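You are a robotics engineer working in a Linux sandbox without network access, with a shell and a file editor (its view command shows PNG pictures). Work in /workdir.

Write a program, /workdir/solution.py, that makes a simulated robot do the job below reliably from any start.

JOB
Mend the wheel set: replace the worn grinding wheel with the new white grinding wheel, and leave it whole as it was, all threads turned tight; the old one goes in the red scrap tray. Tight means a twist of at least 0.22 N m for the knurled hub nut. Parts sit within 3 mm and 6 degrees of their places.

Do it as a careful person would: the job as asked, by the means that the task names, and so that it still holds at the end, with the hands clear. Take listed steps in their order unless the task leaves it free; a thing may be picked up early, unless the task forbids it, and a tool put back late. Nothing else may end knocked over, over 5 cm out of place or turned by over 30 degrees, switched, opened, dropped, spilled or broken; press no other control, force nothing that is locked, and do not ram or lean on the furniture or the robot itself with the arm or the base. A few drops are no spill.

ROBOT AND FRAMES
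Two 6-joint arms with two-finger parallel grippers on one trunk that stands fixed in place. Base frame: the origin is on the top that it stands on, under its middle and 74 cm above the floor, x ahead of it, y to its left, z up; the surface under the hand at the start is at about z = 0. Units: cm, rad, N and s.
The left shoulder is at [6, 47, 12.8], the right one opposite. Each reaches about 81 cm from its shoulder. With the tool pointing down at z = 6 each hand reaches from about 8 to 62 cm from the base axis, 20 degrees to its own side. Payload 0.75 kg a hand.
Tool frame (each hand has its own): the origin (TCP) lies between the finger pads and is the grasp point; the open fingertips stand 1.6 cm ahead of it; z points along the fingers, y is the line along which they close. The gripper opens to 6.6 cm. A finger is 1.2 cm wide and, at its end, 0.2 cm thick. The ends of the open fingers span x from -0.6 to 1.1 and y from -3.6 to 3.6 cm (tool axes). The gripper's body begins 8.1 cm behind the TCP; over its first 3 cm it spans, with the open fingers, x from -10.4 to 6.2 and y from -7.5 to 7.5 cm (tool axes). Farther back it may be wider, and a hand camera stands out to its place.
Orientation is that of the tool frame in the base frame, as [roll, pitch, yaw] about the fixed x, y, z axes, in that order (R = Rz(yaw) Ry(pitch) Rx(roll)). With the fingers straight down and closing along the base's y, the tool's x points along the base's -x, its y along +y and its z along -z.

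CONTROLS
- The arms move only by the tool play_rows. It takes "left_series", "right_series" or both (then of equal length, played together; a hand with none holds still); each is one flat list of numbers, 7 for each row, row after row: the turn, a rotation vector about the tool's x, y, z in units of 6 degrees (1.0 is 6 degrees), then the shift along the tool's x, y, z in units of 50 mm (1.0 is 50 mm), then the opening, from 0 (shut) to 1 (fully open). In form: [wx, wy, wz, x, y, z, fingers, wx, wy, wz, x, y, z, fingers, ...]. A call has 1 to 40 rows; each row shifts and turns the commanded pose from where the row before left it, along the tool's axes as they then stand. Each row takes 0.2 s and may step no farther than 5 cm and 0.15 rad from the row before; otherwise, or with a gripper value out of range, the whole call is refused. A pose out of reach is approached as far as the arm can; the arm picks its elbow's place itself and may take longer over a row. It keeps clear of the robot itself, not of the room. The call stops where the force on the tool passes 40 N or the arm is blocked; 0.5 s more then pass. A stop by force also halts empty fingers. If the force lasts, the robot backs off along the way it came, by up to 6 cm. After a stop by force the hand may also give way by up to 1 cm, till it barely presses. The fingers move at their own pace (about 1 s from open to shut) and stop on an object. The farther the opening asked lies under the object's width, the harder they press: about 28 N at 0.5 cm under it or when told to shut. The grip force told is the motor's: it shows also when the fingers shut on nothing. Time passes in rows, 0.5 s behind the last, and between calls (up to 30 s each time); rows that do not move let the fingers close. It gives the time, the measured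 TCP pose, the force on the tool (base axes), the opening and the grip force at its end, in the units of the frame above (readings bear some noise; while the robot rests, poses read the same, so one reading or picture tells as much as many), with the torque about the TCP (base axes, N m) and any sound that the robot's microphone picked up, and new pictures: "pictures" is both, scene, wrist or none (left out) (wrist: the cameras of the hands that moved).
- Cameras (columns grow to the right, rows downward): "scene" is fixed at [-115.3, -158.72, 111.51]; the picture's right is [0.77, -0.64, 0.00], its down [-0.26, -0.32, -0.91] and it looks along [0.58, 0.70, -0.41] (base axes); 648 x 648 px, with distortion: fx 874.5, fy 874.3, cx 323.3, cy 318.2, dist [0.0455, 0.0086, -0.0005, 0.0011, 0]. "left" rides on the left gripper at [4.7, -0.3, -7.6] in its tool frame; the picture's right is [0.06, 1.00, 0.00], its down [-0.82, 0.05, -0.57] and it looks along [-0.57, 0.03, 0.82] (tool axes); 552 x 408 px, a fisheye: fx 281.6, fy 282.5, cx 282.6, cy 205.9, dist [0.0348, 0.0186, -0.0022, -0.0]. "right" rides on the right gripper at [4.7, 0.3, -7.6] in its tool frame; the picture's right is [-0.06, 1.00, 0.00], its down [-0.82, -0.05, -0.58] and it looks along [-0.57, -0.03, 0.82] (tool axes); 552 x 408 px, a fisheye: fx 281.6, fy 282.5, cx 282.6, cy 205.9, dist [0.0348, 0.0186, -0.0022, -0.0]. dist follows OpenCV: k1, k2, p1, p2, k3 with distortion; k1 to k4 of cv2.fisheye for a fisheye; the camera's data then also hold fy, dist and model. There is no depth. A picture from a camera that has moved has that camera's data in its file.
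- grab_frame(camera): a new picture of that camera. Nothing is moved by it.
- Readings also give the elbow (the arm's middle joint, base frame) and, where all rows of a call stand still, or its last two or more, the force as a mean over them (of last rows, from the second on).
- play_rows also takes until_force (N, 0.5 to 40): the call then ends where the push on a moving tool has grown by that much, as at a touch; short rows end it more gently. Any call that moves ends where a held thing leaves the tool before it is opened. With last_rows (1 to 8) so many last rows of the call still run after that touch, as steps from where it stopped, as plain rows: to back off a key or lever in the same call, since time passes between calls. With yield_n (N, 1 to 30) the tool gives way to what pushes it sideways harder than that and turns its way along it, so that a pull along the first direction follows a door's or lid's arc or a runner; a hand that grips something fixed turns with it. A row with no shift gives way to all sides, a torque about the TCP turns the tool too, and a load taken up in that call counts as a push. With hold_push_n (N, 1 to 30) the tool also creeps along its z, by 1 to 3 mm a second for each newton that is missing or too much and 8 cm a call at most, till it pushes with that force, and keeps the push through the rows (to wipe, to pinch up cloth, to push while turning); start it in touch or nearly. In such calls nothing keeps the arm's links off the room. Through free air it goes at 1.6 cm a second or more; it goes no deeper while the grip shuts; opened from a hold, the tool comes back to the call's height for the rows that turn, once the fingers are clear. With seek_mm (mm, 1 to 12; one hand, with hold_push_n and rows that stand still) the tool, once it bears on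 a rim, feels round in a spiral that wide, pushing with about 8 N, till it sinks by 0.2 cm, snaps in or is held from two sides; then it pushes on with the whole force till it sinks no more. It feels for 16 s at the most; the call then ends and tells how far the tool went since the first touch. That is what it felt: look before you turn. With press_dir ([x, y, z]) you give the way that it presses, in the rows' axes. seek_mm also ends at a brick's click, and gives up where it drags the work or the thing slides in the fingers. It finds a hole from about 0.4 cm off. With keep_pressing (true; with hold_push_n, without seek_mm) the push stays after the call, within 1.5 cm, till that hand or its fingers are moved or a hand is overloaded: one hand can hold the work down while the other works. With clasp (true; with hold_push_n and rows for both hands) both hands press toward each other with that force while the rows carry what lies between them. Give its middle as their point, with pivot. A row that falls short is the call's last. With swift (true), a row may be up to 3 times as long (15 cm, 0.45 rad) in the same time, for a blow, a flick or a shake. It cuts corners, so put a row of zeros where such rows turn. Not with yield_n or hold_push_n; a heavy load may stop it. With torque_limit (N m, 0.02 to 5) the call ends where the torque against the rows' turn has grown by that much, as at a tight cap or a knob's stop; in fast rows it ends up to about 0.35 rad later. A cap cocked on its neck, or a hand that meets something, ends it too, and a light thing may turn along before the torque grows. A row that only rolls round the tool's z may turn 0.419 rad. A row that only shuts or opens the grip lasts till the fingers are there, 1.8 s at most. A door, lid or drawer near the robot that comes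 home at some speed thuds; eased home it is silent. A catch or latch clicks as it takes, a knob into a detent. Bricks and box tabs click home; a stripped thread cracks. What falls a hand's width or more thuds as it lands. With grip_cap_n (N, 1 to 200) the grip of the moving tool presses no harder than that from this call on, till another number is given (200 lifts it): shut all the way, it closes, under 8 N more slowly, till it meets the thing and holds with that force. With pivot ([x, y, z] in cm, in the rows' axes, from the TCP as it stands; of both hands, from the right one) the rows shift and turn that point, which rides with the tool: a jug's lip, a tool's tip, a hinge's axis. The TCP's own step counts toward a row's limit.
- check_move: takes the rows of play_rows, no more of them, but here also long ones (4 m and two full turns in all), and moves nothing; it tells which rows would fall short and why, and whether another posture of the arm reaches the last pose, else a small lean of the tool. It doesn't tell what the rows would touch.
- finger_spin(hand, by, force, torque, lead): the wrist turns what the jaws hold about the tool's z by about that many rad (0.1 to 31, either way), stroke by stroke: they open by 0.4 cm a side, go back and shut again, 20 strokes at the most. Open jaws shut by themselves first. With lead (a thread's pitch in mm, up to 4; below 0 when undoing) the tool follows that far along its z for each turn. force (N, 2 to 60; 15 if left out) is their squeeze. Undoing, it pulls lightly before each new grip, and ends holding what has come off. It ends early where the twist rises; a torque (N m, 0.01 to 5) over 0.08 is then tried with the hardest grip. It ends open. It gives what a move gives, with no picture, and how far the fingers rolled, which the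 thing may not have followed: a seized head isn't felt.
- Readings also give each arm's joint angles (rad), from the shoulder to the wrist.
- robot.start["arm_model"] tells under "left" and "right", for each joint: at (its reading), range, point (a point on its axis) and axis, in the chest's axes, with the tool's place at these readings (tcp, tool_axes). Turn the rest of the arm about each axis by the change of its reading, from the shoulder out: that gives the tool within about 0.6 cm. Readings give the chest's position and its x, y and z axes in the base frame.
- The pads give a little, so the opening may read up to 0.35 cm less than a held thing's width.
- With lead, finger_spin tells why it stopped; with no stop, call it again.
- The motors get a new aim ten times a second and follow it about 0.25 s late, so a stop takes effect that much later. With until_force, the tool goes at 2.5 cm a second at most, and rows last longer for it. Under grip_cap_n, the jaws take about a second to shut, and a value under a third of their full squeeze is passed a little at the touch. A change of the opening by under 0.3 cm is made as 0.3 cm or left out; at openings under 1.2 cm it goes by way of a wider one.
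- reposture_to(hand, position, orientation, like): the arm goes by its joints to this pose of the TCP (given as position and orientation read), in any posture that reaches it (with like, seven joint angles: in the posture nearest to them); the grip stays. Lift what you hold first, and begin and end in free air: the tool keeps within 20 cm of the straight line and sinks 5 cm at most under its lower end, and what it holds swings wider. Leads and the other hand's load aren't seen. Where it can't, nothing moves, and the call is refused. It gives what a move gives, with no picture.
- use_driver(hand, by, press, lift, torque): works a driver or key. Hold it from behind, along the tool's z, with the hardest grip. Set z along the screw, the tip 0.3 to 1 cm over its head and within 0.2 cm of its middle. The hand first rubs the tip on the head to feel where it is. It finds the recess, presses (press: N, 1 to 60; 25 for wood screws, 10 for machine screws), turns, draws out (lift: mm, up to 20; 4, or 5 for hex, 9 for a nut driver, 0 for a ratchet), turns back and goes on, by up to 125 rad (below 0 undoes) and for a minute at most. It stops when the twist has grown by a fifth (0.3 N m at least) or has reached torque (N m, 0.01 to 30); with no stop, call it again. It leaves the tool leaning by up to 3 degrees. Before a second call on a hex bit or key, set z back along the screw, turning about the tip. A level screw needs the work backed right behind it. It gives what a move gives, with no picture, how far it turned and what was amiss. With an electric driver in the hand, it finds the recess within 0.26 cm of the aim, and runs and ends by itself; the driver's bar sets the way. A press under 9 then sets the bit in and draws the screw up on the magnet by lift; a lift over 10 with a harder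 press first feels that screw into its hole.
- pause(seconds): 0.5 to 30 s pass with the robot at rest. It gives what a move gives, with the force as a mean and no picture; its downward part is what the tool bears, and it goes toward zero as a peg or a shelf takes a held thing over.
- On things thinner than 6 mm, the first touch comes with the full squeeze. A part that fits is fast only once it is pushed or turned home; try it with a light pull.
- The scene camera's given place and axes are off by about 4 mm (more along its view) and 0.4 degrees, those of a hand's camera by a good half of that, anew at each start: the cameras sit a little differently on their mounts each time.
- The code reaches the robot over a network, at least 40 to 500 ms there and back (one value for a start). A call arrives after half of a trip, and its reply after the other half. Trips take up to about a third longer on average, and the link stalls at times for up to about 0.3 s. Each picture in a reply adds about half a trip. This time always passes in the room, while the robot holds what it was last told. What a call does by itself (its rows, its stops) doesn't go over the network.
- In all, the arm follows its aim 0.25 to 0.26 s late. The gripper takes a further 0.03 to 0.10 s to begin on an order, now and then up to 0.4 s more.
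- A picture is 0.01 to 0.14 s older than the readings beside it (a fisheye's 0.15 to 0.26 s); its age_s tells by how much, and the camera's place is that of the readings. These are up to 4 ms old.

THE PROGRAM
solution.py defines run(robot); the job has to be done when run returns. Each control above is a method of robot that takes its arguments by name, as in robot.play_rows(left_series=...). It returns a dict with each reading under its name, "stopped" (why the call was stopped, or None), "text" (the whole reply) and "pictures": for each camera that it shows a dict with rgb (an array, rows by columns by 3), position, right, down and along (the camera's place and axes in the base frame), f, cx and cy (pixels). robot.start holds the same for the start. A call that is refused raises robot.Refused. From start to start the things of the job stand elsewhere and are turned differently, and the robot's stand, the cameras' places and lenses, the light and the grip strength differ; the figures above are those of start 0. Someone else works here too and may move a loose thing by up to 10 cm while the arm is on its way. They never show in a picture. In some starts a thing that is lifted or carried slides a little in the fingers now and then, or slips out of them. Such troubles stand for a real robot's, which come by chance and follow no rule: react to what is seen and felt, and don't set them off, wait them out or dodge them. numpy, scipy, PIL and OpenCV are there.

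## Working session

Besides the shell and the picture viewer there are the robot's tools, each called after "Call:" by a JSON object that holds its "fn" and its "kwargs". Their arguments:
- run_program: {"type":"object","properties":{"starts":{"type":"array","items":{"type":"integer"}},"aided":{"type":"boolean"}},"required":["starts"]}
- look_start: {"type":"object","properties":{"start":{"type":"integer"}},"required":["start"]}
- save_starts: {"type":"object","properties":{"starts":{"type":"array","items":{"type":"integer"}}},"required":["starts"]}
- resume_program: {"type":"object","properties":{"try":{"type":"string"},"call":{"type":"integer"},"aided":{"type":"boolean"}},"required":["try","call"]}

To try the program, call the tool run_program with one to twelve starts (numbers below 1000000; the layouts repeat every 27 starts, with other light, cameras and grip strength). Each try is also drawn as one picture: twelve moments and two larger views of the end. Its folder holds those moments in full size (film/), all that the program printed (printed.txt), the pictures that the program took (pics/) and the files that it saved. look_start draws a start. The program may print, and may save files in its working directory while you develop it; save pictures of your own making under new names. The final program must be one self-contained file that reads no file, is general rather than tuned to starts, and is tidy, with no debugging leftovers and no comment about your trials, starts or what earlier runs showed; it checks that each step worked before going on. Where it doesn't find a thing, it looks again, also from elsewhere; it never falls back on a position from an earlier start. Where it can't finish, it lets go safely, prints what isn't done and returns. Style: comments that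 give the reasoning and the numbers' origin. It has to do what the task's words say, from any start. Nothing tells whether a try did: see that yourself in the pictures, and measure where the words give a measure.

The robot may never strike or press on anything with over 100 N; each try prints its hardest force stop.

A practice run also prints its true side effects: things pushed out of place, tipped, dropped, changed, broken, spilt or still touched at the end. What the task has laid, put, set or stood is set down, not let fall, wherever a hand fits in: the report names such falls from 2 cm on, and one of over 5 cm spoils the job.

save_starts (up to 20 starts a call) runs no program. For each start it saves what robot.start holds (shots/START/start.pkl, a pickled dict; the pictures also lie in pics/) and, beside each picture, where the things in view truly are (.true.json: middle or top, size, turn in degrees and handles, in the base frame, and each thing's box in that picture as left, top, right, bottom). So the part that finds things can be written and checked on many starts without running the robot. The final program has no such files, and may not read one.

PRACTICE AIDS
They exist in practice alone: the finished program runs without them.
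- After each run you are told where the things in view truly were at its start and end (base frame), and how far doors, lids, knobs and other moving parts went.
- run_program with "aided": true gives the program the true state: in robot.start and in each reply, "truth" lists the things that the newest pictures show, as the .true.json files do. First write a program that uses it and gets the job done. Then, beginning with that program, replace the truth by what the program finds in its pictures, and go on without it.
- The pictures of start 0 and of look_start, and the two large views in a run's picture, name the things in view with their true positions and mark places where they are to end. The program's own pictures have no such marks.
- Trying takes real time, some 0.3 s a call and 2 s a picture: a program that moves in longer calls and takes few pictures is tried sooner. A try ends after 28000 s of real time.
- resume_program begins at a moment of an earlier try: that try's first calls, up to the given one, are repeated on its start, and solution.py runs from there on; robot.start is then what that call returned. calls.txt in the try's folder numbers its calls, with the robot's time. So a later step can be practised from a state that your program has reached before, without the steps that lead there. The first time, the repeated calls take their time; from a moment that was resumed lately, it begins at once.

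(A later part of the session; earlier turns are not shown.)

```bash
cd /workdir; cat src/10_geometry* src/20_things*
```

```text
import itertools

import numpy as np
import cv2
from scipy.spatial.transform import Rotation

UP = np.array([0.0, 0.0, 1.0])


class Trouble(Exception):
    """The job can't go on."""


class Mishap(Trouble):
    """A step went wrong in a way that is worth another attempt."""


# ---------------------------------------------------------------- geometry

def about(axis, angle):
    """Rotation matrices about a coordinate axis (0, 1, 2), for one angle or an array of them."""
    R, i, j = np.zeros(np.shape(angle) + (3, 3)), (axis + 1) % 3, (axis + 2) % 3
    R[..., axis, axis], R[..., i, i], R[..., j, j] = 1, np.cos(angle), np.cos(angle)
    R[..., j, i], R[..., i, j] = np.sin(angle), -np.sin(angle)
    return R


def from_rotvec(vector):
    return Rotation.from_rotvec(vector).as_matrix()


def to_rotvec(matrix):
    return Rotation.from_matrix(matrix).as_rotvec()


def unit(v):
    return v / (np.linalg.norm(v, axis=-1, keepdims=True) + 1e-12)


def wrap(angle):
    return (angle + np.pi) % (2 * np.pi) - np.pi


def heading(angle):
    return np.array([np.cos(angle), np.sin(angle), 0.0])


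def axes(z, x):
    """The frame with this z axis whose x axis is as near to `x` as can be."""
    z = unit(np.asarray(z, float))
    x = unit(x - z * np.dot(x, z))
    return np.column_stack([x, np.cross(z, x), z])


def between(poses, step=1.5, turn=0.08):
    """Poses (position, rotation) along straight lines through the given ones, as two arrays."""
    ps, Rs = [poses[0][0]], [poses[0][1]]
    for (p0, R0), (p1, R1) in zip(poses, poses[1:]):
        w = to_rotvec(R0.T @ R1)
        n = max(1, int(np.ceil(max(np.linalg.norm(p1 - p0) / step, np.linalg.norm(w) / turn))))
        for t in np.arange(1, n + 1) / n:
            ps.append(p0 + t * (p1 - p0))
            Rs.append(R0 @ from_rotvec(t * w))
    return np.array(ps), np.array(Rs)


# ---------------------------------------------------------------- kinematics

# Link vectors in cm with all joints at zero, worked out from robot.start["arm_model"].
UPPER_ARM, FOREARM, HAND = np.array([5.95, 0.0, 30.0]), 30.0, 19.98
PINCH = 5.8  # from the TCP to the middle of a wheel held by its rim; the fingers then lap it by 3.3 cm

# What the readings of an arm get wrong, with the spread expected of each figure: the zeros of
# the six joints (the wrist's make up the stated 2 to 6 degrees), the base's place and lean,
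# and the hand camera's place and turn on its mount (stated as about 2 mm and 0.2 degrees).
ERROR_SPREAD = np.r_[np.radians([0.8, 0.8, 0.8, 3, 3, 3]), [0.5] * 3, np.radians([0.6] * 2),
                     [0.25] * 3, np.radians([0.25] * 3)]


class Chain:
    """Kinematics of one arm. With `error` at zero it is the model that the readings follow."""

    def __init__(self, side, start):
        model = start["arm_model"][side]
        self.sign = np.sign(model["axis"][0][2])
        self.shoulder = np.add(model["point"][1], start["chest position"])
        self.limits = np.delete(model["range"], 2, axis=0).T
        self.error = np.zeros(len(ERROR_SPREAD))

    def base(self):
        return self.shoulder + self.error[6:9], from_rotvec(np.r_[self.error[9:11], 0.0])

    def links(self, q):
        """Orientations of the six links, then the places of shoulder, elbow, wrist and TCP."""
        q = np.asarray(q) + self.error[:6]
        shoulder, R = self.base()
        turns = []
        for j, axis in enumerate((2, 1, 1, 2, 1, 2)):
            R = R @ about(axis, q[..., j] * (self.sign if axis == 2 else 1))
            turns.append(R)
        elbow = shoulder + turns[1] @ UPPER_ARM
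        wrist = elbow + FOREARM * turns[2][..., 2]
        return turns, shoulder + 0 * elbow, elbow, wrist, wrist + HAND * R[..., 2]

    def pose(self, q):
        turns, _, _, _, tcp = self.links(q)
        return tcp, turns[5]

    def jacobian(self, q):
        """Motion of the TCP (cm) and turn of the tool (rad) per radian of each joint."""
        turns, shoulder, elbow, wrist, tcp = self.links(q)
        ax = np.stack([R[..., 1] if j in (1, 2, 4) else self.sign * R[..., 2]
                       for j, R in enumerate(turns)], -2)
        at = np.stack([shoulder, shoulder, elbow, wrist, wrist, wrist], -2)
        return np.cross(ax, tcp[..., None, :] - at), ax

    def torques(self, q, weight):
        """The torques (N m) on the joints from the arm's own weight, and from a wheel's in the fingers."""
        turns, (shift, turn) = self.links(q)[0], self.jacobian(q)
        # Mass times lever (kg m) of all that a joint carries; estimates that only have to fit the sag.
        hand = 0.08 * turns[5][..., 2]
        fore = hand + 0.45 * turns[2][..., 2]
        upper = fore + turns[1] @ [0.15, 0, 0.75]
        own = (np.cross(np.stack([upper, upper, fore, hand, hand, hand], -2), -9.81 * UP) * turn).sum(-1)
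        return own, -weight / 100 * (shift + np.cross(turn, PINCH * turns[5][..., None, :, 2]))[..., 2]

    def solve(self, p, R, bend):
        """Elbow-up joint angles for poses, the wrist bent to the side `bend` (+1 or -1).

        NaN where out of reach; the limits are left to `margin`."""
        shoulder, lean = self.base()
        R = lean.T @ R
        d = (p - shoulder) @ lean - HAND * R[..., 2]
        upper, span = np.linalg.norm(UPPER_ARM), np.linalg.norm(d, axis=-1)
        span = np.where((span < upper + FOREARM - 0.1) & (span > 5), span, np.nan)
        yaw = np.arctan2(d[..., 1], d[..., 0])
        line = np.arctan2(np.hypot(d[..., 0], d[..., 1]), d[..., 2])
        lift = (line - np.arccos((upper ** 2 + span ** 2 - FOREARM ** 2) / (2 * upper * span))
                - np.arctan2(UPPER_ARM[0], UPPER_ARM[2]))
        fore = line + np.arccos((FOREARM ** 2 + span ** 2 - upper ** 2) / (2 * FOREARM * span))
        M = np.swapaxes(about(2, yaw) @ about(1, np.nan_to_num(fore)), -1, -2) @ R
        roll = np.arctan2(bend * M[..., 1, 2], bend * M[..., 0, 2])
        spin = np.arctan2(bend * M[..., 2, 1], -bend * M[..., 2, 0])
        pitch = bend * np.arccos(np.clip(M[..., 2, 2], -1, 1))
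        q = np.stack([self.sign * yaw, lift, fore - lift, self.sign * roll, pitch, self.sign * spin], -1)
        return wrap(q - self.error[:6])

    def margin(self, q):
        """How far (rad) the joints are from their ends; below zero also where there is no solution."""
        return np.nan_to_num(np.minimum(q - self.limits[0], self.limits[1] - q), nan=-1.0).min(-1)


BODY_SPHERES = 21  # so many of the hand's spheres, the last ones, are not on the fingers


def hand_spheres(gap):
    """The hand as spheres (x, y, z, radius) in the tool frame, the fingers `gap` cm apart.

    The rail and the bracket on -x have the stated spans; the fingers' taper is as the
    other hand's camera sees it."""
    finger = [(0.25, 0.2, 1.2, 0.45), (0.2, 0.7, -0.4, 0.8), (0.9, 1.2, -2.5, 1.1), (-0.9, 1.2, -2.5, 1.1),
              (2.0, 1.6, -5.0, 1.3), (-2.0, 1.6, -5.0, 1.3), (1.2, 1.6, -7.0, 1.3), (-1.2, 1.6, -7.0, 1.3)]
    spheres = [(x, s * (gap / 2 + y), z, r) for s in (-1, 1) for x, y, z, r in finger]
    spheres += [(x, y, z, 0.3) for x in (-2, 2) for y in (-7.2, -4.5, 4.5, 7.2) for z in (-8.4, -10.2)]
    spheres += [(4.5, 0, -9, 1.8), (0, 0, -12, 3), (0, 0, -16, 3.3), (-5, 0, -13, 2), (-8.3, 0, -13, 2.9)]
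    return np.array(spheres)


def arm_spheres(chain, q, hand):
    """Centres (poses, spheres, 3) and radii of the spheres on the hand, upper arm and forearm."""
    turns, shoulder, elbow, wrist, tcp = chain.links(np.atleast_2d(q))
    on_hand = tcp[:, None] + hand[:, :3] @ np.swapaxes(turns[5], 1, 2)
    on_arm = [shoulder + length * turns[1][..., 2] for length in (6, 12, 18, 24, 30)]
    on_arm += [elbow + t * (wrist - elbow) for t in np.linspace(0, 1, 6)]
    radii = [3.5, 3, 3, 3, 3, 3.6, 3.1, 3.1, 3.1, 3.1, 3.8]
    return np.concatenate([on_hand, np.stack(on_arm, 1)], 1), np.r_[hand[:, 3], radii]


def box_distance(excess):
    """Signed distance to a box or cylinder from how far a point lies beyond each of its half sizes."""
    return np.linalg.norm(np.maximum(excess, 0), axis=-1) + np.minimum(excess.max(-1), 0)


def rod_distance(P, a, b, radius):
    v = np.subtract(b, a)
    t = np.clip((P - a) @ v / (v @ v), 0, 1)
    return np.linalg.norm(P - a - t[..., None] * v, axis=-1) - radius


def sphere_gaps(P, radii, Q, other_radii):
    return (np.linalg.norm(P[:, :, None] - Q[:, None], axis=-1) - other_radii).min(2) - radii


def base_distance(P, shoulder):
    """Distance to an arm's base: its plate, its motor, the shoulder on that and the box behind it."""
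    X = P - shoulder * [1, 1, 0]
    radial = np.hypot(X[..., 0], X[..., 1])
    return np.min([box_distance(np.stack([radial - 10.5, X[..., 2] - 1.5], -1)),
                   box_distance(np.stack([radial - 6.5, X[..., 2] - 9.0], -1)),
                   box_distance(np.stack([radial - 5.5, X[..., 2] - 16.0], -1)),
                   box_distance(np.abs(X - [-14, 0, 0]) - [6.5, 5.5, 6.0])], 0)


# ---------------------------------------------------------------- the things

# Colours (RGB) of upward faces in even light; pictures are scaled so that the bench has its one.
COLOURS = {"bench": (140, 165, 195), "pink": (226, 160, 175), "label": (50, 85, 160),
           "white": (225, 224, 216), "black": (56, 57, 60), "brass": (190, 158, 70),
           "steel": (178, 180, 184), "green": (64, 138, 94), "tan": (170, 168, 158),
           "soot": (75, 75, 76), "faded": (90, 105, 135), "blue": (25, 45, 100),
           "red": (160, 38, 43), "grey": (130, 130, 128), "paper": (215, 210, 200)}


def disc(radius, foot, top, colour, bore=0.0):
    return ("disc", (radius, bore), foot, top, colour)


def block(half_x, half_y, foot, top, colour):
    return ("block", (half_x, half_y), foot, top, colour)


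def wheel_shape(colour):
    """150 x 13 x 31.75 mm, as printed on the wheels' labels."""
    return [disc(7.5, 0, 1.3, colour, 1.7), disc(3.97, 1.3, 1.31, "label", 1.7)]


# Sizes in cm as measured in pictures, each thing from the middle of its foot and with the piece that
# is gripped first. The leaflet's block is larger than its sheet, since it is placed less exactly.
SHAPES = {
    "hub": [block(6, 6, 0, 1.05, "blue"), disc(2.4, 1.05, 5.9, "blue"), disc(2.9, 5.9, 6.9, "steel"),
            disc(1.52, 6.9, 14.9, "steel"), disc(1.3, 14.9, 16.65, "steel")],
    "worn wheel": [disc(7.5, 0, 1.3, "soot", 1.7), disc(6.85, 1.3, 1.305, "tan", 1.7),
                   disc(3.97, 1.3, 1.31, "faded", 1.7)],
    "white wheel": wheel_shape("white"), "pink wheel": wheel_shape("pink"),
    "spacer": [disc(2.9, 0, 2.5, "green", 1.7)], "flange": [disc(2.9, 0, 1.6, "steel", 1.7)],
    "collar": [disc(2.25, 0, 1.5, "brass", 1.7)], "nut": [disc(2.48, 0, 2.0, "black", 1.4)],
    "rest": [disc(2.8, 0.63, 3.4, "white"), disc(4.5, 0, 0.63, "black"), disc(1.2, 3.4, 4.3, "white")],
    "tray": [block(10, 11, 0, 3, "red")],
    "leaflet": [block(1.5, 22, 0, 32, "paper")],
    "mast foot": [disc(5.0, 0, 4.3, "grey"), disc(4.0, 4.3, 11, "blue")], "mast": [disc(3.0, 0, 52, "blue")],
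}

# Height of each part's foot on the hub: the hub's shoulder plus the parts under it.
SEATS = {"worn wheel": 6.9, "white wheel": 6.9, "spacer": 8.2, "pink wheel": 10.7, "flange": 12.0,
         "collar": 13.6, "nut": 15.15}
SPINDLE_TIP, SPINDLE_STEP = 16.65, 14.6  # under the step a bore has only 0.6 mm of play
ON_REST, IN_TRAY = 3.4, 0.4  # heights of a wheel's foot there


def circle(radius, z, count=16):
    t = np.linspace(0, 2 * np.pi, count, endpoint=False)
    return np.column_stack([radius * np.cos(t), radius * np.sin(t), z + 0 * t])


def rectangle(half_x, half_y, z):
    points = circle(1, z, 24)
    points[:, :2] *= [half_x, half_y] / np.abs(points[:, :2]).max(1, keepdims=True)
    return points


def sheet(ys, zs, x=0.0):
    return np.array([(x, y, z) for y in ys for z in zs])


def wheel_marks(colour):
    return [(circle(7.0, 1.3), colour, True), (circle(4.6, 1.3), colour, True),
            (circle(3.5, 1.3), "label", True), (circle(8.5, 0.65), colour, False)]


def ring_marks(name):
    _, (radius, bore), _, top, colour = SHAPES[name][0]
    return [(circle(0.7 * radius + 0.3 * bore, top), colour, True), (circle(0.3 * radius + 0.7 * bore, top), colour, True),
            (circle(radius + 1.0, top / 2), colour, False)]


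# How a thing is recognised: groups of points on and around it that must, or must not, have a colour.
MARKS = {
    "pink wheel": wheel_marks("pink"), "white wheel": wheel_marks("white"),
    "worn wheel": [(circle(7.2, 1.3), "soot", True), (circle(6.2, 1.3), "tan", True),
                   (circle(4.6, 1.3), "tan", True), (circle(3.4, 1.3), "faded", True)],
    **{name: ring_marks(name) for name in ("spacer", "flange", "collar", "nut")},
    "rest": [(circle(2.1, 3.4), "white", True), (circle(3.9, 0.63), "black", True),
             (circle(5.4, 0), "black", False)],
    "tray": [(rectangle(9.2, 10.2, 2.5), "red", True), (rectangle(11.3, 12.3, 1.5), "red", False)],
    "leaflet": [(sheet((-20, 20), np.arange(2, 30, 3)), "paper", True),
                (sheet(np.arange(-18, 19, 3), (1.0, 29.5)), "paper", True),
                (sheet((-22.5, 22.5), np.arange(1, 14, 2)), "paper", False),
                (sheet(np.arange(-18, 19, 3), (-0.8,), -1.3), "paper", False)],
}


class Thing:
    """A thing of known shape, its pose, and what it is `on` (None: the bench)."""

    def __init__(self, name, p, R=None, on=None):
        self.name, self.pieces, self.on = name, SHAPES[name], on
        self.p, self.R = np.array(p, float), np.eye(3) if R is None else R
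        self.radius, self.height = self.pieces[0][1][0], self.pieces[0][3]
        self.is_wheel = name.endswith("wheel")
        self.outlined = name not in ("leaflet", "mast", "mast foot")  # those shapes are only rough

    def distance(self, P):
        X = (P - self.p) @ self.R
        radial = np.hypot(X[..., 0], X[..., 1])[..., None]
        found = []
        for kind, size, foot, top, _ in self.pieces:
            across = radial - size[0] if kind == "disc" else np.abs(X[..., :2]) - size
            if self.name == "tray":  # only its walls, 0.5 cm thick, stand in the way
                across = np.abs(box_distance(across)[..., None] + 0.25) - 0.25
            along = np.abs(X[..., 2:] - (foot + top) / 2) - (top - foot) / 2
            found.append(box_distance(np.concatenate([across, along], -1)))
        return np.min(found, 0)

    def outline(self, eye, step):
        """Points on all edges that `eye` might see, and the edges' directions (own frame)."""
        eye = (eye - self.p) @ self.R
        points, tangents = [], []

        def line(a, b):
            count = int(np.linalg.norm(b - a) / step)
            points.append(a + np.outer((np.arange(count) + 0.5) / max(count, 1), b - a))
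            tangents.append(np.tile(unit(b - a), (count, 1)))

        for kind, size, foot, top, _ in self.pieces:
            for z in (top, foot) if top - foot > 0.1 else (top,):
                if kind == "block":
                    corners = np.array([(x * size[0], y * size[1], z)
                                        for x, y in ((1, 1), (1, -1), (-1, -1), (-1, 1))])
                    for i in range(4):
                        line(corners[i], corners[i - 1])
                else:
                    for radius in filter(None, size):
                        points.append(circle(radius, z, max(12, int(2 * np.pi * radius / step))))
                        tangents.append(np.cross(UP, points[-1]) / radius)
            if kind == "disc" and np.hypot(*eye[:2]) > size[0]:
                for side in (-1, 1):
                    t = np.arctan2(eye[1], eye[0]) + side * np.arccos(size[0] / np.hypot(*eye[:2]))
                    line(size[0] * heading(t) + foot * UP, size[0] * heading(t) + top * UP)
        return np.vstack(points), np.vstack(tangents)


def cast_rays(things, eye, rays):
    """For each ray: how far it goes, the colour it meets and a number for that face (0: bench)."""
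    depth = np.where(rays[:, 2] < -1e-6, eye[2] / np.maximum(-rays[:, 2], 1e-6), 1e4)
    colour = np.tile(np.array(COLOURS["bench"], float), (len(rays), 1))
    face, number = np.zeros(len(rays), int), 0
    for thing in things:
        o, d = (eye - thing.p) @ thing.R, rays @ thing.R
        d = np.where(np.abs(d) < 1e-9, 1e-9, d)
        a, b = d[:, 0] ** 2 + d[:, 1] ** 2, d[:, :2] @ o[:2]

        def through_tube(radius):
            square = b * b - a * (o[:2] @ o[:2] - radius ** 2)
            root = np.sqrt(np.maximum(square, 0))
            return (-b - root) / a, np.where(square > 0, (root - b) / a, -1e5)

        for kind, size, foot, top, name in thing.pieces:
            number += 2
            near, far = np.sort([(foot - o[2]) / d[:, 2], (top - o[2]) / d[:, 2]], axis=0)
            if kind == "disc":
                enter, leave = through_tube(size[0])
            else:
                walls = np.sort([(s * np.array(size) - o[:2]) / d[:, :2] for s in (-1, 1)], axis=0)
                enter, leave = walls[0].max(1), walls[1].min(1)
            t = np.maximum(near, enter)
            if kind == "disc" and size[1]:
                enter, out = through_tube(size[1])
                t = np.where((enter < t) & (t < out), out, t)
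            hit = (t < np.minimum(far, leave)) & (t > 0) & (t < depth)
            upright = (t > near)[hit]
            depth[hit], face[hit] = t[hit], number + upright
            colour[hit] = np.outer(np.where(upright, 0.72, 1.0), COLOURS[name])  # sides get less light
    return depth, colour, face
```

```bash
cd /workdir; cat src/50_room* src/60_ways*
```

```text
# ---------------------------------------------------------------- keeping clear

# The arms keep within a box round the work: a rack stands along the bench's back, 48 cm from the
# wheel set (before or behind the robot), and a wall beside the bench.
HALF_DEPTH, HALF_WIDTH = 41.0, 60.0
GOOD = 2.5  # a clearance in cm beyond which more is no better
WHEEL_WEIGHT = 5.0  # N
SHOULDER_TORQUE = 12.5  # N m as Chain.torques has it; a little over this the motor gives out


def load_spheres(part, p, R):
    """A part as spheres in the tool frame, where it has the pose p, R."""
    radius = 1.0 if part.is_wheel else 1.25
    centres = circle(part.radius - 0.8 * radius, part.height / 2, 18 if part.is_wheel else 8)
    if part.is_wheel:
        centres = np.vstack([centres, circle(3.8, part.height / 2, 8)])
    return np.column_stack([p + centres @ R.T, np.full(len(centres), radius)])


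class Room:
    """The arms and all that they have to keep clear of."""

    def __init__(self, arms):
        self.arms = arms
        self.things = [Thing("mast foot", (0, 0, 0)), Thing("mast", (0, 0, 7), about(1, -0.3))]
        self.middle = np.array([15.0, 0.0, 0.0])  # of the work: between the hands, till the wheel set is found
        self.unknown_up_to = 0.0  # hands keep above this height while the things aren't all found
        self.random = np.random.default_rng(0)

    def named(self, name):
        return [thing for thing in self.things if thing.name == name]

    def other(self, arm):
        return self.arms[arm is self.arms[0]]

    def group(self, base):
        """A thing and all that is on it."""
        return [base] + [thing for thing in self.things if thing.on is base]

    def under(self, thing):
        """All that a thing stands on, down to the bench."""
        return [thing.on] + self.under(thing.on) if thing.on else []

    def distance(self, P, skip=()):
        return np.min([thing.distance(P) for thing in self.things if thing not in skip], 0)

    def clearance(self, arm, q, gap, touching=(), carried=None, load=np.zeros((0, 4)), floor=0.0):
        """For each posture: the least distance from the arm and its load to anything else, up to GOOD.
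        What is left of the joints' range and of the shoulder's strength counts as a distance too.

        touching: the things that the fingers and the load are meant to come close to.
        carried, load: a part in the fingers, and its spheres in the tool frame."""
        q = np.atleast_2d(q)
        least = np.minimum(12 * (arm.chain.margin(q) - 0.03), GOOD)
        if carried is not None and carried.is_wheel:
            strain = np.abs(sum(arm.chain.torques(np.nan_to_num(q), WHEEL_WEIGHT))[..., 1])
            least = np.minimum(least, 0.8 * (SHOULDER_TORQUE - strain))
        reached = least > 0
        hand = np.vstack([load, hand_spheres(gap)])
        count, tips = len(hand), len(hand) - BODY_SPHERES
        if not reached.any():
            return least
        P, radii = arm_spheres(arm.chain, q[reached], hand)
        found = [self.distance(P, [carried, *touching]) - radii,
                 HALF_DEPTH - np.abs(P[..., 0] - self.middle[0]) - radii, HALF_WIDTH - np.abs(P[..., 1]) - radii]
        found += [thing.distance(P[:, tips:]) - radii[tips:] for thing in touching if thing is not carried]
        # The height over the bench is known far better than any other distance.
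        found.append(8 * (P[..., 2] - radii - max(floor, self.unknown_up_to))[:, len(load):count])
        # The robot shortens rows where the hand nears its own body, hence the 1.5 cm.
        own = slice(count, count + 8)  # the upper arm and the elbow's half of the forearm
        found.append(sphere_gaps(P[:, :count], radii[:count], P[:, own], radii[own]) - 1.5)
        found += [base_distance(P[:, :count], a.chain.shoulder) - radii[:count] - 1.5 for a in self.arms]
        found.append(sphere_gaps(P, radii, *self.other(arm).spheres()) - 1.5)
        # It does the same at its mast, within the bounds that check_move tells; these go by the readings.
        P, radii = arm_spheres(arm.as_read, q[reached], hand_spheres(gap))
        found.append(box_distance(np.stack([np.hypot(P[..., 0], P[..., 1]) - 6.0, P[..., 2] - 6.5], -1)) - radii)
        found.append(rod_distance(P, 7 * UP, (-15, 0, 56), 3.3) - radii)
        least[reached] = np.minimum(least[reached], np.concatenate(found, 1).min(1))
        return least

    def route(self, arm, goal, direct=True):
        """Postures to swing through to `goal` with an empty hand, or None."""
        def clearances(q):
            return self.clearance(arm, q, FULL_GAP, floor=3.0)

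        def free(a, b):
            q, wanted = np.linspace(a, b, int(np.abs(b - a).max() / 0.04) + 2), 1.8
            # Near a tight start or goal, the way need not be much wider than it is there.
            for end, there in zip(ends, tight):
                wanted = np.minimum(wanted, there - 0.2 + 3 * np.abs(q - end).max(1))
            return bool((clearances(q) > wanted).all())

        ends = np.array([arm.goal, goal])
        tight = clearances(ends)
        if direct and free(arm.goal, goal):
            return [goal]
        for spread in (0.15, 0.3, 0.6):
            vias = arm.goal + self.random.random((120, 1)) * (goal - arm.goal)
            vias += self.random.normal(0, spread, vias.shape)
            vias = vias[clearances(vias) > 2.0]
            vias = vias[np.argsort(np.abs(vias - arm.goal).max(1) + np.abs(vias - goal).max(1))][:25]
            firsts, lasts = [], []
            for via in vias:
                firsts += [via] * free(arm.goal, via)
                lasts += [via] * free(via, goal)
                if firsts and lasts and firsts[-1] is lasts[-1]:
                    return [via, goal]
            for first, last in itertools.product(firsts[:5], lasts[:5]):
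                if free(first, last):
                    return [first, last, goal]
        return None

    def viewpoints(self, arm, target, distances, looked_at=()):
        """Clear postures from which the hand's camera has `target` in free view, just over the fingertips."""
        away, rise, bearing, roll = (a.ravel() for a in np.meshgrid(
            distances, np.radians([45, 60, 75]), np.radians(np.arange(0, 360, 30)), np.radians(np.arange(0, 360, 30))))
        facing = about(2, bearing) @ about(1, -np.pi / 2 - rise) @ about(2, roll)
        eyes = target - away[:, None] * facing[..., 2]
        R = facing @ about(1, 0.3)  # the line of sight lies 0.3 rad from the tool's z, toward its -x
        q = np.vstack([arm.chain.solve(eyes - R @ arm.camera_p, R, bend) for bend in (1, -1)])
        eyes = np.vstack([eyes, eyes])
        usable = self.clearance(arm, q, FULL_GAP, floor=6.0) >= 2.0
        q, eyes = q[usable], eyes[usable]
        sight = eyes[:, None] + np.linspace(0.1, 0.75, 10)[:, None] * (target - eyes)[:, None]
        hidden = np.minimum(self.distance(sight, looked_at), sphere_gaps(sight, 0, *self.other(arm).spheres()))
        return q[hidden.min(1) > 3.0]


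# ---------------------------------------------------------------- ways to take and set down

TIPS = 1.6  # the fingertips stand this far ahead of the TCP
OVER_SPINDLE = SPINDLE_TIP + 1.7  # height of a part's foot when it is carried over the hub
THREAD_TOP = 15.75  # height of the nut's foot where it rests on the thread's first turn
STROKE = 2.85  # the last joint's range each way, less a margin


def from_above(part, foot):
    """Tool pose at a ring on the z axis. The fingertips end 0.3 cm over its foot; at the spacer higher,
    which keeps the gripper's body over the spindle's tip, and at a rest well over its plate."""
    return (foot + TIPS + {"spacer": 1.0, "rest": 1.4}.get(part.name, 0.3)) * UP, axes(-UP, heading(0))


def at_rim(height, tilt, back=0.0):
    """Tool pose at a wheel on the z axis, with a finger over and one under its rim: the wheel is too
    wide for the gripper. The fingertips are at `height`; the hand points down by `tilt` degrees."""
    R = axes([-np.cos(np.radians(tilt)), 0, -np.sin(np.radians(tilt))], heading(np.pi / 2))
    return np.array([PINCH - TIPS + back, 0, height]) - TIPS * R[:, 2], R


def manoeuvre(part, on, foot, taking):
    """The poses that set a part down with its foot at a height on the z axis; backwards they take it.

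    Returns the poses with the part (from over the place down to it), those of the empty hand
    from there on, and the fingers' gap for these."""
    base = on.name if on else "bench"
    if not part.is_wheel:
        over = from_above(part, OVER_SPINDLE if base == "hub" else foot + 6.5)
        return [over, from_above(part, foot + (0.0 if taking else 0.08))], [over], FULL_GAP
    middle, high = foot + part.height / 2, OVER_SPINDLE + part.height / 2
    if base == "hub" and taking and middle > 9:
        # On the way up the hand points up by as much as a wheel droops in the fingers, since a wheel
        # jams on the spindle at 5 degrees. The gap lets a finger in between the two wheels.
        laden = [at_rim(high, -1.5), at_rim(middle + 0.6, -1.5), at_rim(middle + 0.05, 0)]
        return laden, [at_rim(middle + 0.1, 0.5, 4.2), at_rim(high, 10, 5)], 2.8
    if base == "hub" and taking:
        # The gripper's rail reaches 7.5 cm down at 9.7 cm behind the tips. At the lower wheel it takes
        # a tilt of 4.5 degrees to clear even the tray's floor, so the hand comes in steeply and levels late.
        laden = [at_rim(high, -1.5), at_rim(middle + 2.6, -1.5), at_rim(middle + 0.05, 4.5)]
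        return laden, [at_rim(middle - 0.2, 20, 1.8), at_rim(middle, 30, 4.2), at_rim(high, 20, 5)], 2.8
    if base == "hub":
        # The lower wheel goes its last 2 cm on the lower finger as the gripper opens, so the hand stays level.
        low = max(middle + 0.1, 9.6)
        gap = FULL_GAP if low > middle + 1 else 2.7
        return [at_rim(high, 0), at_rim(low, 0)], [at_rim(low, 0, 4.5), at_rim(high, 10, 5)], gap
    if base == "rest":
        # At 14 degrees the rail clears the bench, and the wheel just touches the rest's far edge.
        return [at_rim(16, 14), at_rim(5.75, 14)], [at_rim(5.75, 14, 4.5), at_rim(17, 20, 5)], FULL_GAP
    # The wheel's far edge meets the tray's floor; the lower finger then lets the near edge down.
    empty = [at_rim(4.8, 42, -0.8), at_rim(5.5, 42, 3), at_rim(17, 42, 5)]
    return [at_rim(16, 28), at_rim(6.55, 28)], empty, FULL_GAP


def smooth(chain, q):
    """Whether rows can follow joint paths: in range, with no jump and no straight wrist."""
    return ((chain.margin(q) > 0.04).all(-1) & (np.abs(q[..., 4]) > 0.22).all(-1)
            & (np.abs(np.diff(q, axis=-2)) < 0.5).all((-1, -2)))


def grip_width(part):
    return part.height if part.is_wheel else 2 * part.radius


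def threaded(part, on):
    return part.name == "nut" and on is not None and on.name == "hub"


class Way:
    """A manoeuvre at a place, turned to a bearing, with the hand one or the other way up."""

    def __init__(self, arm, part, on, place, taking, bearing, roll):
        self.arm, self.part, self.on, self.place = arm, part, on, np.array(place, float)
        self.taking, self.bearing, self.roll = taking, bearing, roll
        self.q, self.clearance = None, 0.0  # the postures along it and the room they leave, set by the planner
        self.lay_out()

    def lay_out(self, in_hand=None):
        """Work out the poses, for a part that sits in the hand as meant or as measured."""
        laden, empty, self.gap = manoeuvre(self.part, self.on, self.place[2], self.taking)
        p, R = at_rim(self.part.height / 2, 0) if self.part.is_wheel else from_above(self.part, 0)
        turn, roll = about(2, self.bearing), about(2, self.roll)
        self.in_hand = -p @ R @ roll, (R @ roll).T
        poses = [(self.place * [1, 1, 0] + turn @ p, turn @ R @ roll) for p, R in laden + empty]
        if in_hand is not None:
            # The part is round, so of its turn in the hand only the tilt of its axis matters.
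            level = from_rotvec(np.cross(in_hand[1][:, 2], self.in_hand[1][:, 2]))
            poses = [(p + R @ (self.in_hand[0] - level @ in_hand[0]), R @ level) for p, R in poses]
        self.laden, self.empty = poses[:len(laden)], poses[len(laden):]


class Planner:
    """Chooses arm, bearing and path for bringing a part from one place to another."""

    def __init__(self, room):
        self.room = room
        self.failed = []  # ways that didn't work; those like them are the last to be chosen

    def clearance(self, arm, *arguments, **options):
        """Clearances with the idle arm at home, which is where it will be."""
        idle = self.room.other(arm)
        idle.claim = idle.home
        found = self.room.clearance(arm, *arguments, **options)
        idle.claim = None
        return found

    def ways(self, arm, part, on, place, taking, rolls=(0.0, np.pi), bends=(1, -1)):
        """All ways of one arm at a place that keep clear of everything."""
        found, bearings = [], np.radians(np.arange(0, 360, 7.5 if part.is_wheel else 15))
        touching = self.room.group(on) if on else []
        turns = about(2, bearings)
        for roll in rolls if part.is_wheel else (0.0,):
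            first = Way(arm, part, on, place * UP, taking, 0.0, roll)
            ps, Rs = between(first.laden + first.empty, 2.5, 0.15)
            count = len(between(first.laden, 2.5, 0.15)[0])
            for bend in bends:
                q = arm.chain.solve(place * [1, 1, 0] + ps @ np.swapaxes(turns, 1, 2), turns[:, None] @ Rs, bend)
                usable = np.flatnonzero(smooth(arm.chain, q))
                if not len(usable):
                    continue
                laden = self.clearance(arm, q[usable, :count], grip_width(part), touching, part)
                empty = self.clearance(arm, q[usable, count - 1:], first.gap, touching, part)
                if threaded(part, on):  # the hand turns all the way round there
                    spun = [np.r_[q[usable[0], count - 1, :5], spin] for spin in np.linspace(-STROKE, STROKE, 24)]
                    empty = np.minimum(empty, self.clearance(arm, spun, FULL_GAP, touching).min())
                for i, least in zip(usable, np.minimum(laden.min(1), empty.min(1))):
                    if least > 0.3:
                        alike = sum(way.arm is arm and np.abs(way.q[0] - q[i, 0]).max() < 0.3 for way in self.failed)
                        found.append(Way(arm, part, on, place, taking, bearings[i], roll))
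                        found[-1].q, found[-1].clearance = q[i], least - 1.2 * alike
        return found

    def carry(self, way, start):
        """Postures that bring the part from posture `start` to the beginning of a way, or None."""
        chain, part = way.arm.chain, way.part
        (p0, R0), (p1, R1) = chain.pose(start), chain.pose(way.q[0])
        aside, load = unit(np.cross(UP, p1 - p0)), load_spheres(part, *way.in_hand)
        steps = (1.8, 0.07) if part.is_wheel else (2.5, 0.12)
        for off, rise, share in itertools.product((0, 9, -9), (0, 4), (0.5, 0.25, 0.75)):
            via = p0 + share * (p1 - p0) + off * aside
            via[2] = max(p0[2], p1[2]) + rise
            poses = [(p0, R0), (via, R0 @ from_rotvec(share * to_rotvec(R0.T @ R1))), (p1, R1)]
            q = chain.solve(*between(poses, *steps), np.sign(start[4]))
            if smooth(chain, q):
                clear = self.clearance(way.arm, q, grip_width(part), carried=part, load=load)
                if clear.min() > min(1.2, clear[0] - 0.15, clear[-1] - 0.15):
                    return q
        return None

    def pair(self, takes, puts):
        """The roomiest way to take and way to set down between which the part can be carried."""
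        pairs = [(min(take.clearance, put.clearance) + 0.1 * (take.clearance + put.clearance)
                  - 0.25 * np.abs(take.q[0] - put.q[0]).max() - 0.05 * np.abs(take.q[-1] - take.arm.goal).max(),
                  take, put)
                 for take in takes for put in puts
                 if take.arm is put.arm and take.roll == put.roll and take.q[0, 4] * put.q[0, 4] > 0]
        pairs.sort(key=lambda entry: -entry[0])
        # Neighbours in the list fail alike, so go on through it in growing strides.
        for i in np.unique(np.geomspace(1, len(pairs), 40).astype(int)) if pairs else ():
            _, take, put = pairs[i - 1]
            if self.carry(put, take.q[0]) is not None:
                return take, put
        return None

    def plan(self, part, on, place):
        """Ways to take a part where it is and to set it down at a place, or None."""
        takes, puts = [], []
        for arm in self.room.arms:
            own = self.ways(arm, part, part.on, part.p, True)
            takes, puts = takes + own, puts + (self.ways(arm, part, on, place, False) if own else [])
        return self.pair(takes, puts)

    def onward(self, take, on, place):
        """A way to set down the part that was taken, from where the hand now is, or None."""
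        arm = take.arm
        here = Way(arm, take.part, take.on, take.place, True, take.bearing, take.roll)
        here.q, here.clearance = arm.goal[None], GOOD
        ways = self.pair([here], self.ways(arm, take.part, on, place, False, (take.roll,), (arm.bend,)))
        return ways and ways[1]

    def rehearse(self, pink_rest):
        """Plan all moves of the wheels, with the pink one waiting on a certain rest.

        Returns the least clearance and the spheres that the hands will sweep; nothing is changed."""
        room, named = self.room, self.room.named
        things, (hub,), (tray,) = room.things, named("hub"), named("tray")
        (pink,), (worn,), (white,) = (named(colour + " wheel") for colour in ("pink", "worn", "white"))
        before = [(wheel, wheel.p, wheel.on) for wheel in (pink, worn, white)]
        room.things = [thing for thing in things if thing.is_wheel or thing.on is not hub]
        least, swept = GOOD, []
        for wheel, on in ((pink, pink_rest), (worn, tray), (white, hub), (pink, hub)):
            ways = self.plan(wheel, on, place_on(wheel, on))
            if ways is None:
                least = 0.0
                break
            for way in ways:
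                P, radii = arm_spheres(way.arm.chain, way.q, hand_spheres(way.gap))
                swept.append(np.column_stack([P.reshape(-1, 3), np.tile(radii, len(P))]))
                least = min(least, way.clearance)
            wheel.p, wheel.on = place_on(wheel, on), on
        for wheel, p, on in before:
            wheel.p, wheel.on = p, on
        room.things = things
        return least, np.vstack(swept) if swept else None

    def elbow_room(self, rest):
        """The nearest place for a rest at which a wheel on it keeps 1 cm from all else, or None.

        Up to 4 cm from where it stands, a rest still counts as in its place."""
        P, skip = grid(rest.p, 4.0, 0.5, 0)[:, :3], [rest] + self.room.named("leaflet")  # its block is oversize
        P = P[self.room.distance(P[:, None] + circle(7.5, ON_REST + 0.65, 48), skip).min(1) > 1.0]
        return min(P, key=lambda p: np.linalg.norm(p - rest.p), default=None)

    def spots(self, ring, keep_free):
        """Places (support, foot) for a ring that are clear of all things and of some spheres.

        Those on the bench come first, in order of their distance from the hub; the last resort is
        the top of a part that came off before it, and so goes back on after it."""
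        room, (hub,) = self.room, self.room.named("hub")
        P = grid(hub.p, 44, 2.0, 0)[:, :3]
        # The bench's edge doesn't show against the floor, but the bench is a rectangle square
        # to the robot, so it reaches at least as far each way as the things that stand on it.
        feet = np.vstack([thing.p + circle(thing.radius, 0) for thing in room.things if thing.on is None])
        P = P[(P[:, 0] > feet[:, 0].min() + 3) & (P[:, 0] < feet[:, 0].max() - 3) & (np.abs(P[:, 1]) < 40)]
        P = P[np.min([room.distance(P + z * UP, [ring]) for z in (1, 4, 8)], 0) > ring.radius + 2.2]
        P = P[np.linalg.norm(P - room.named("tray")[0].p, axis=1) > 12]
        found = [(None, p) for p in P[np.argsort(np.linalg.norm(P - hub.p, axis=1))]]
        found += [(thing, place_on(ring, thing)) for thing in room.things
                  if SEATS.get(thing.name, 0) > SEATS[ring.name] and room.group(thing) == [thing]]
        return [(on, p) for on, p in found
                if (Thing(ring.name, p).distance(keep_free[:, :3]) - keep_free[:, 3]).min() > 1.5]

    def parking(self, ring, keep_free):
        """The first spot to which a ring can be brought with room to spare, else the roomiest."""
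        takes = {arm: self.ways(arm, ring, ring.on, ring.p, True) for arm in self.room.arms}
        best, most = None, 0.0
        for spot in self.spots(ring, keep_free):
            for arm in takes:
                ways = self.pair(takes[arm], [way for way in self.ways(arm, ring, *spot, False) if way.clearance > most])
                if ways:
                    best, most = spot, ways[1].clearance
            if most > 2.0:
                break
        if best is None:
            raise Mishap(f"no place was found to lay the {ring.name} down")
        return best


def place_on(part, on):
    """Where a part's foot belongs on the hub, a rest, the tray or another part."""
    seat = THREAD_TOP if part.name == "nut" else SEATS[part.name]
    return on.p * [1, 1, 0] + {"hub": seat, "rest": ON_REST, "tray": IN_TRAY}.get(on.name, on.p[2] + on.height) * UP
```

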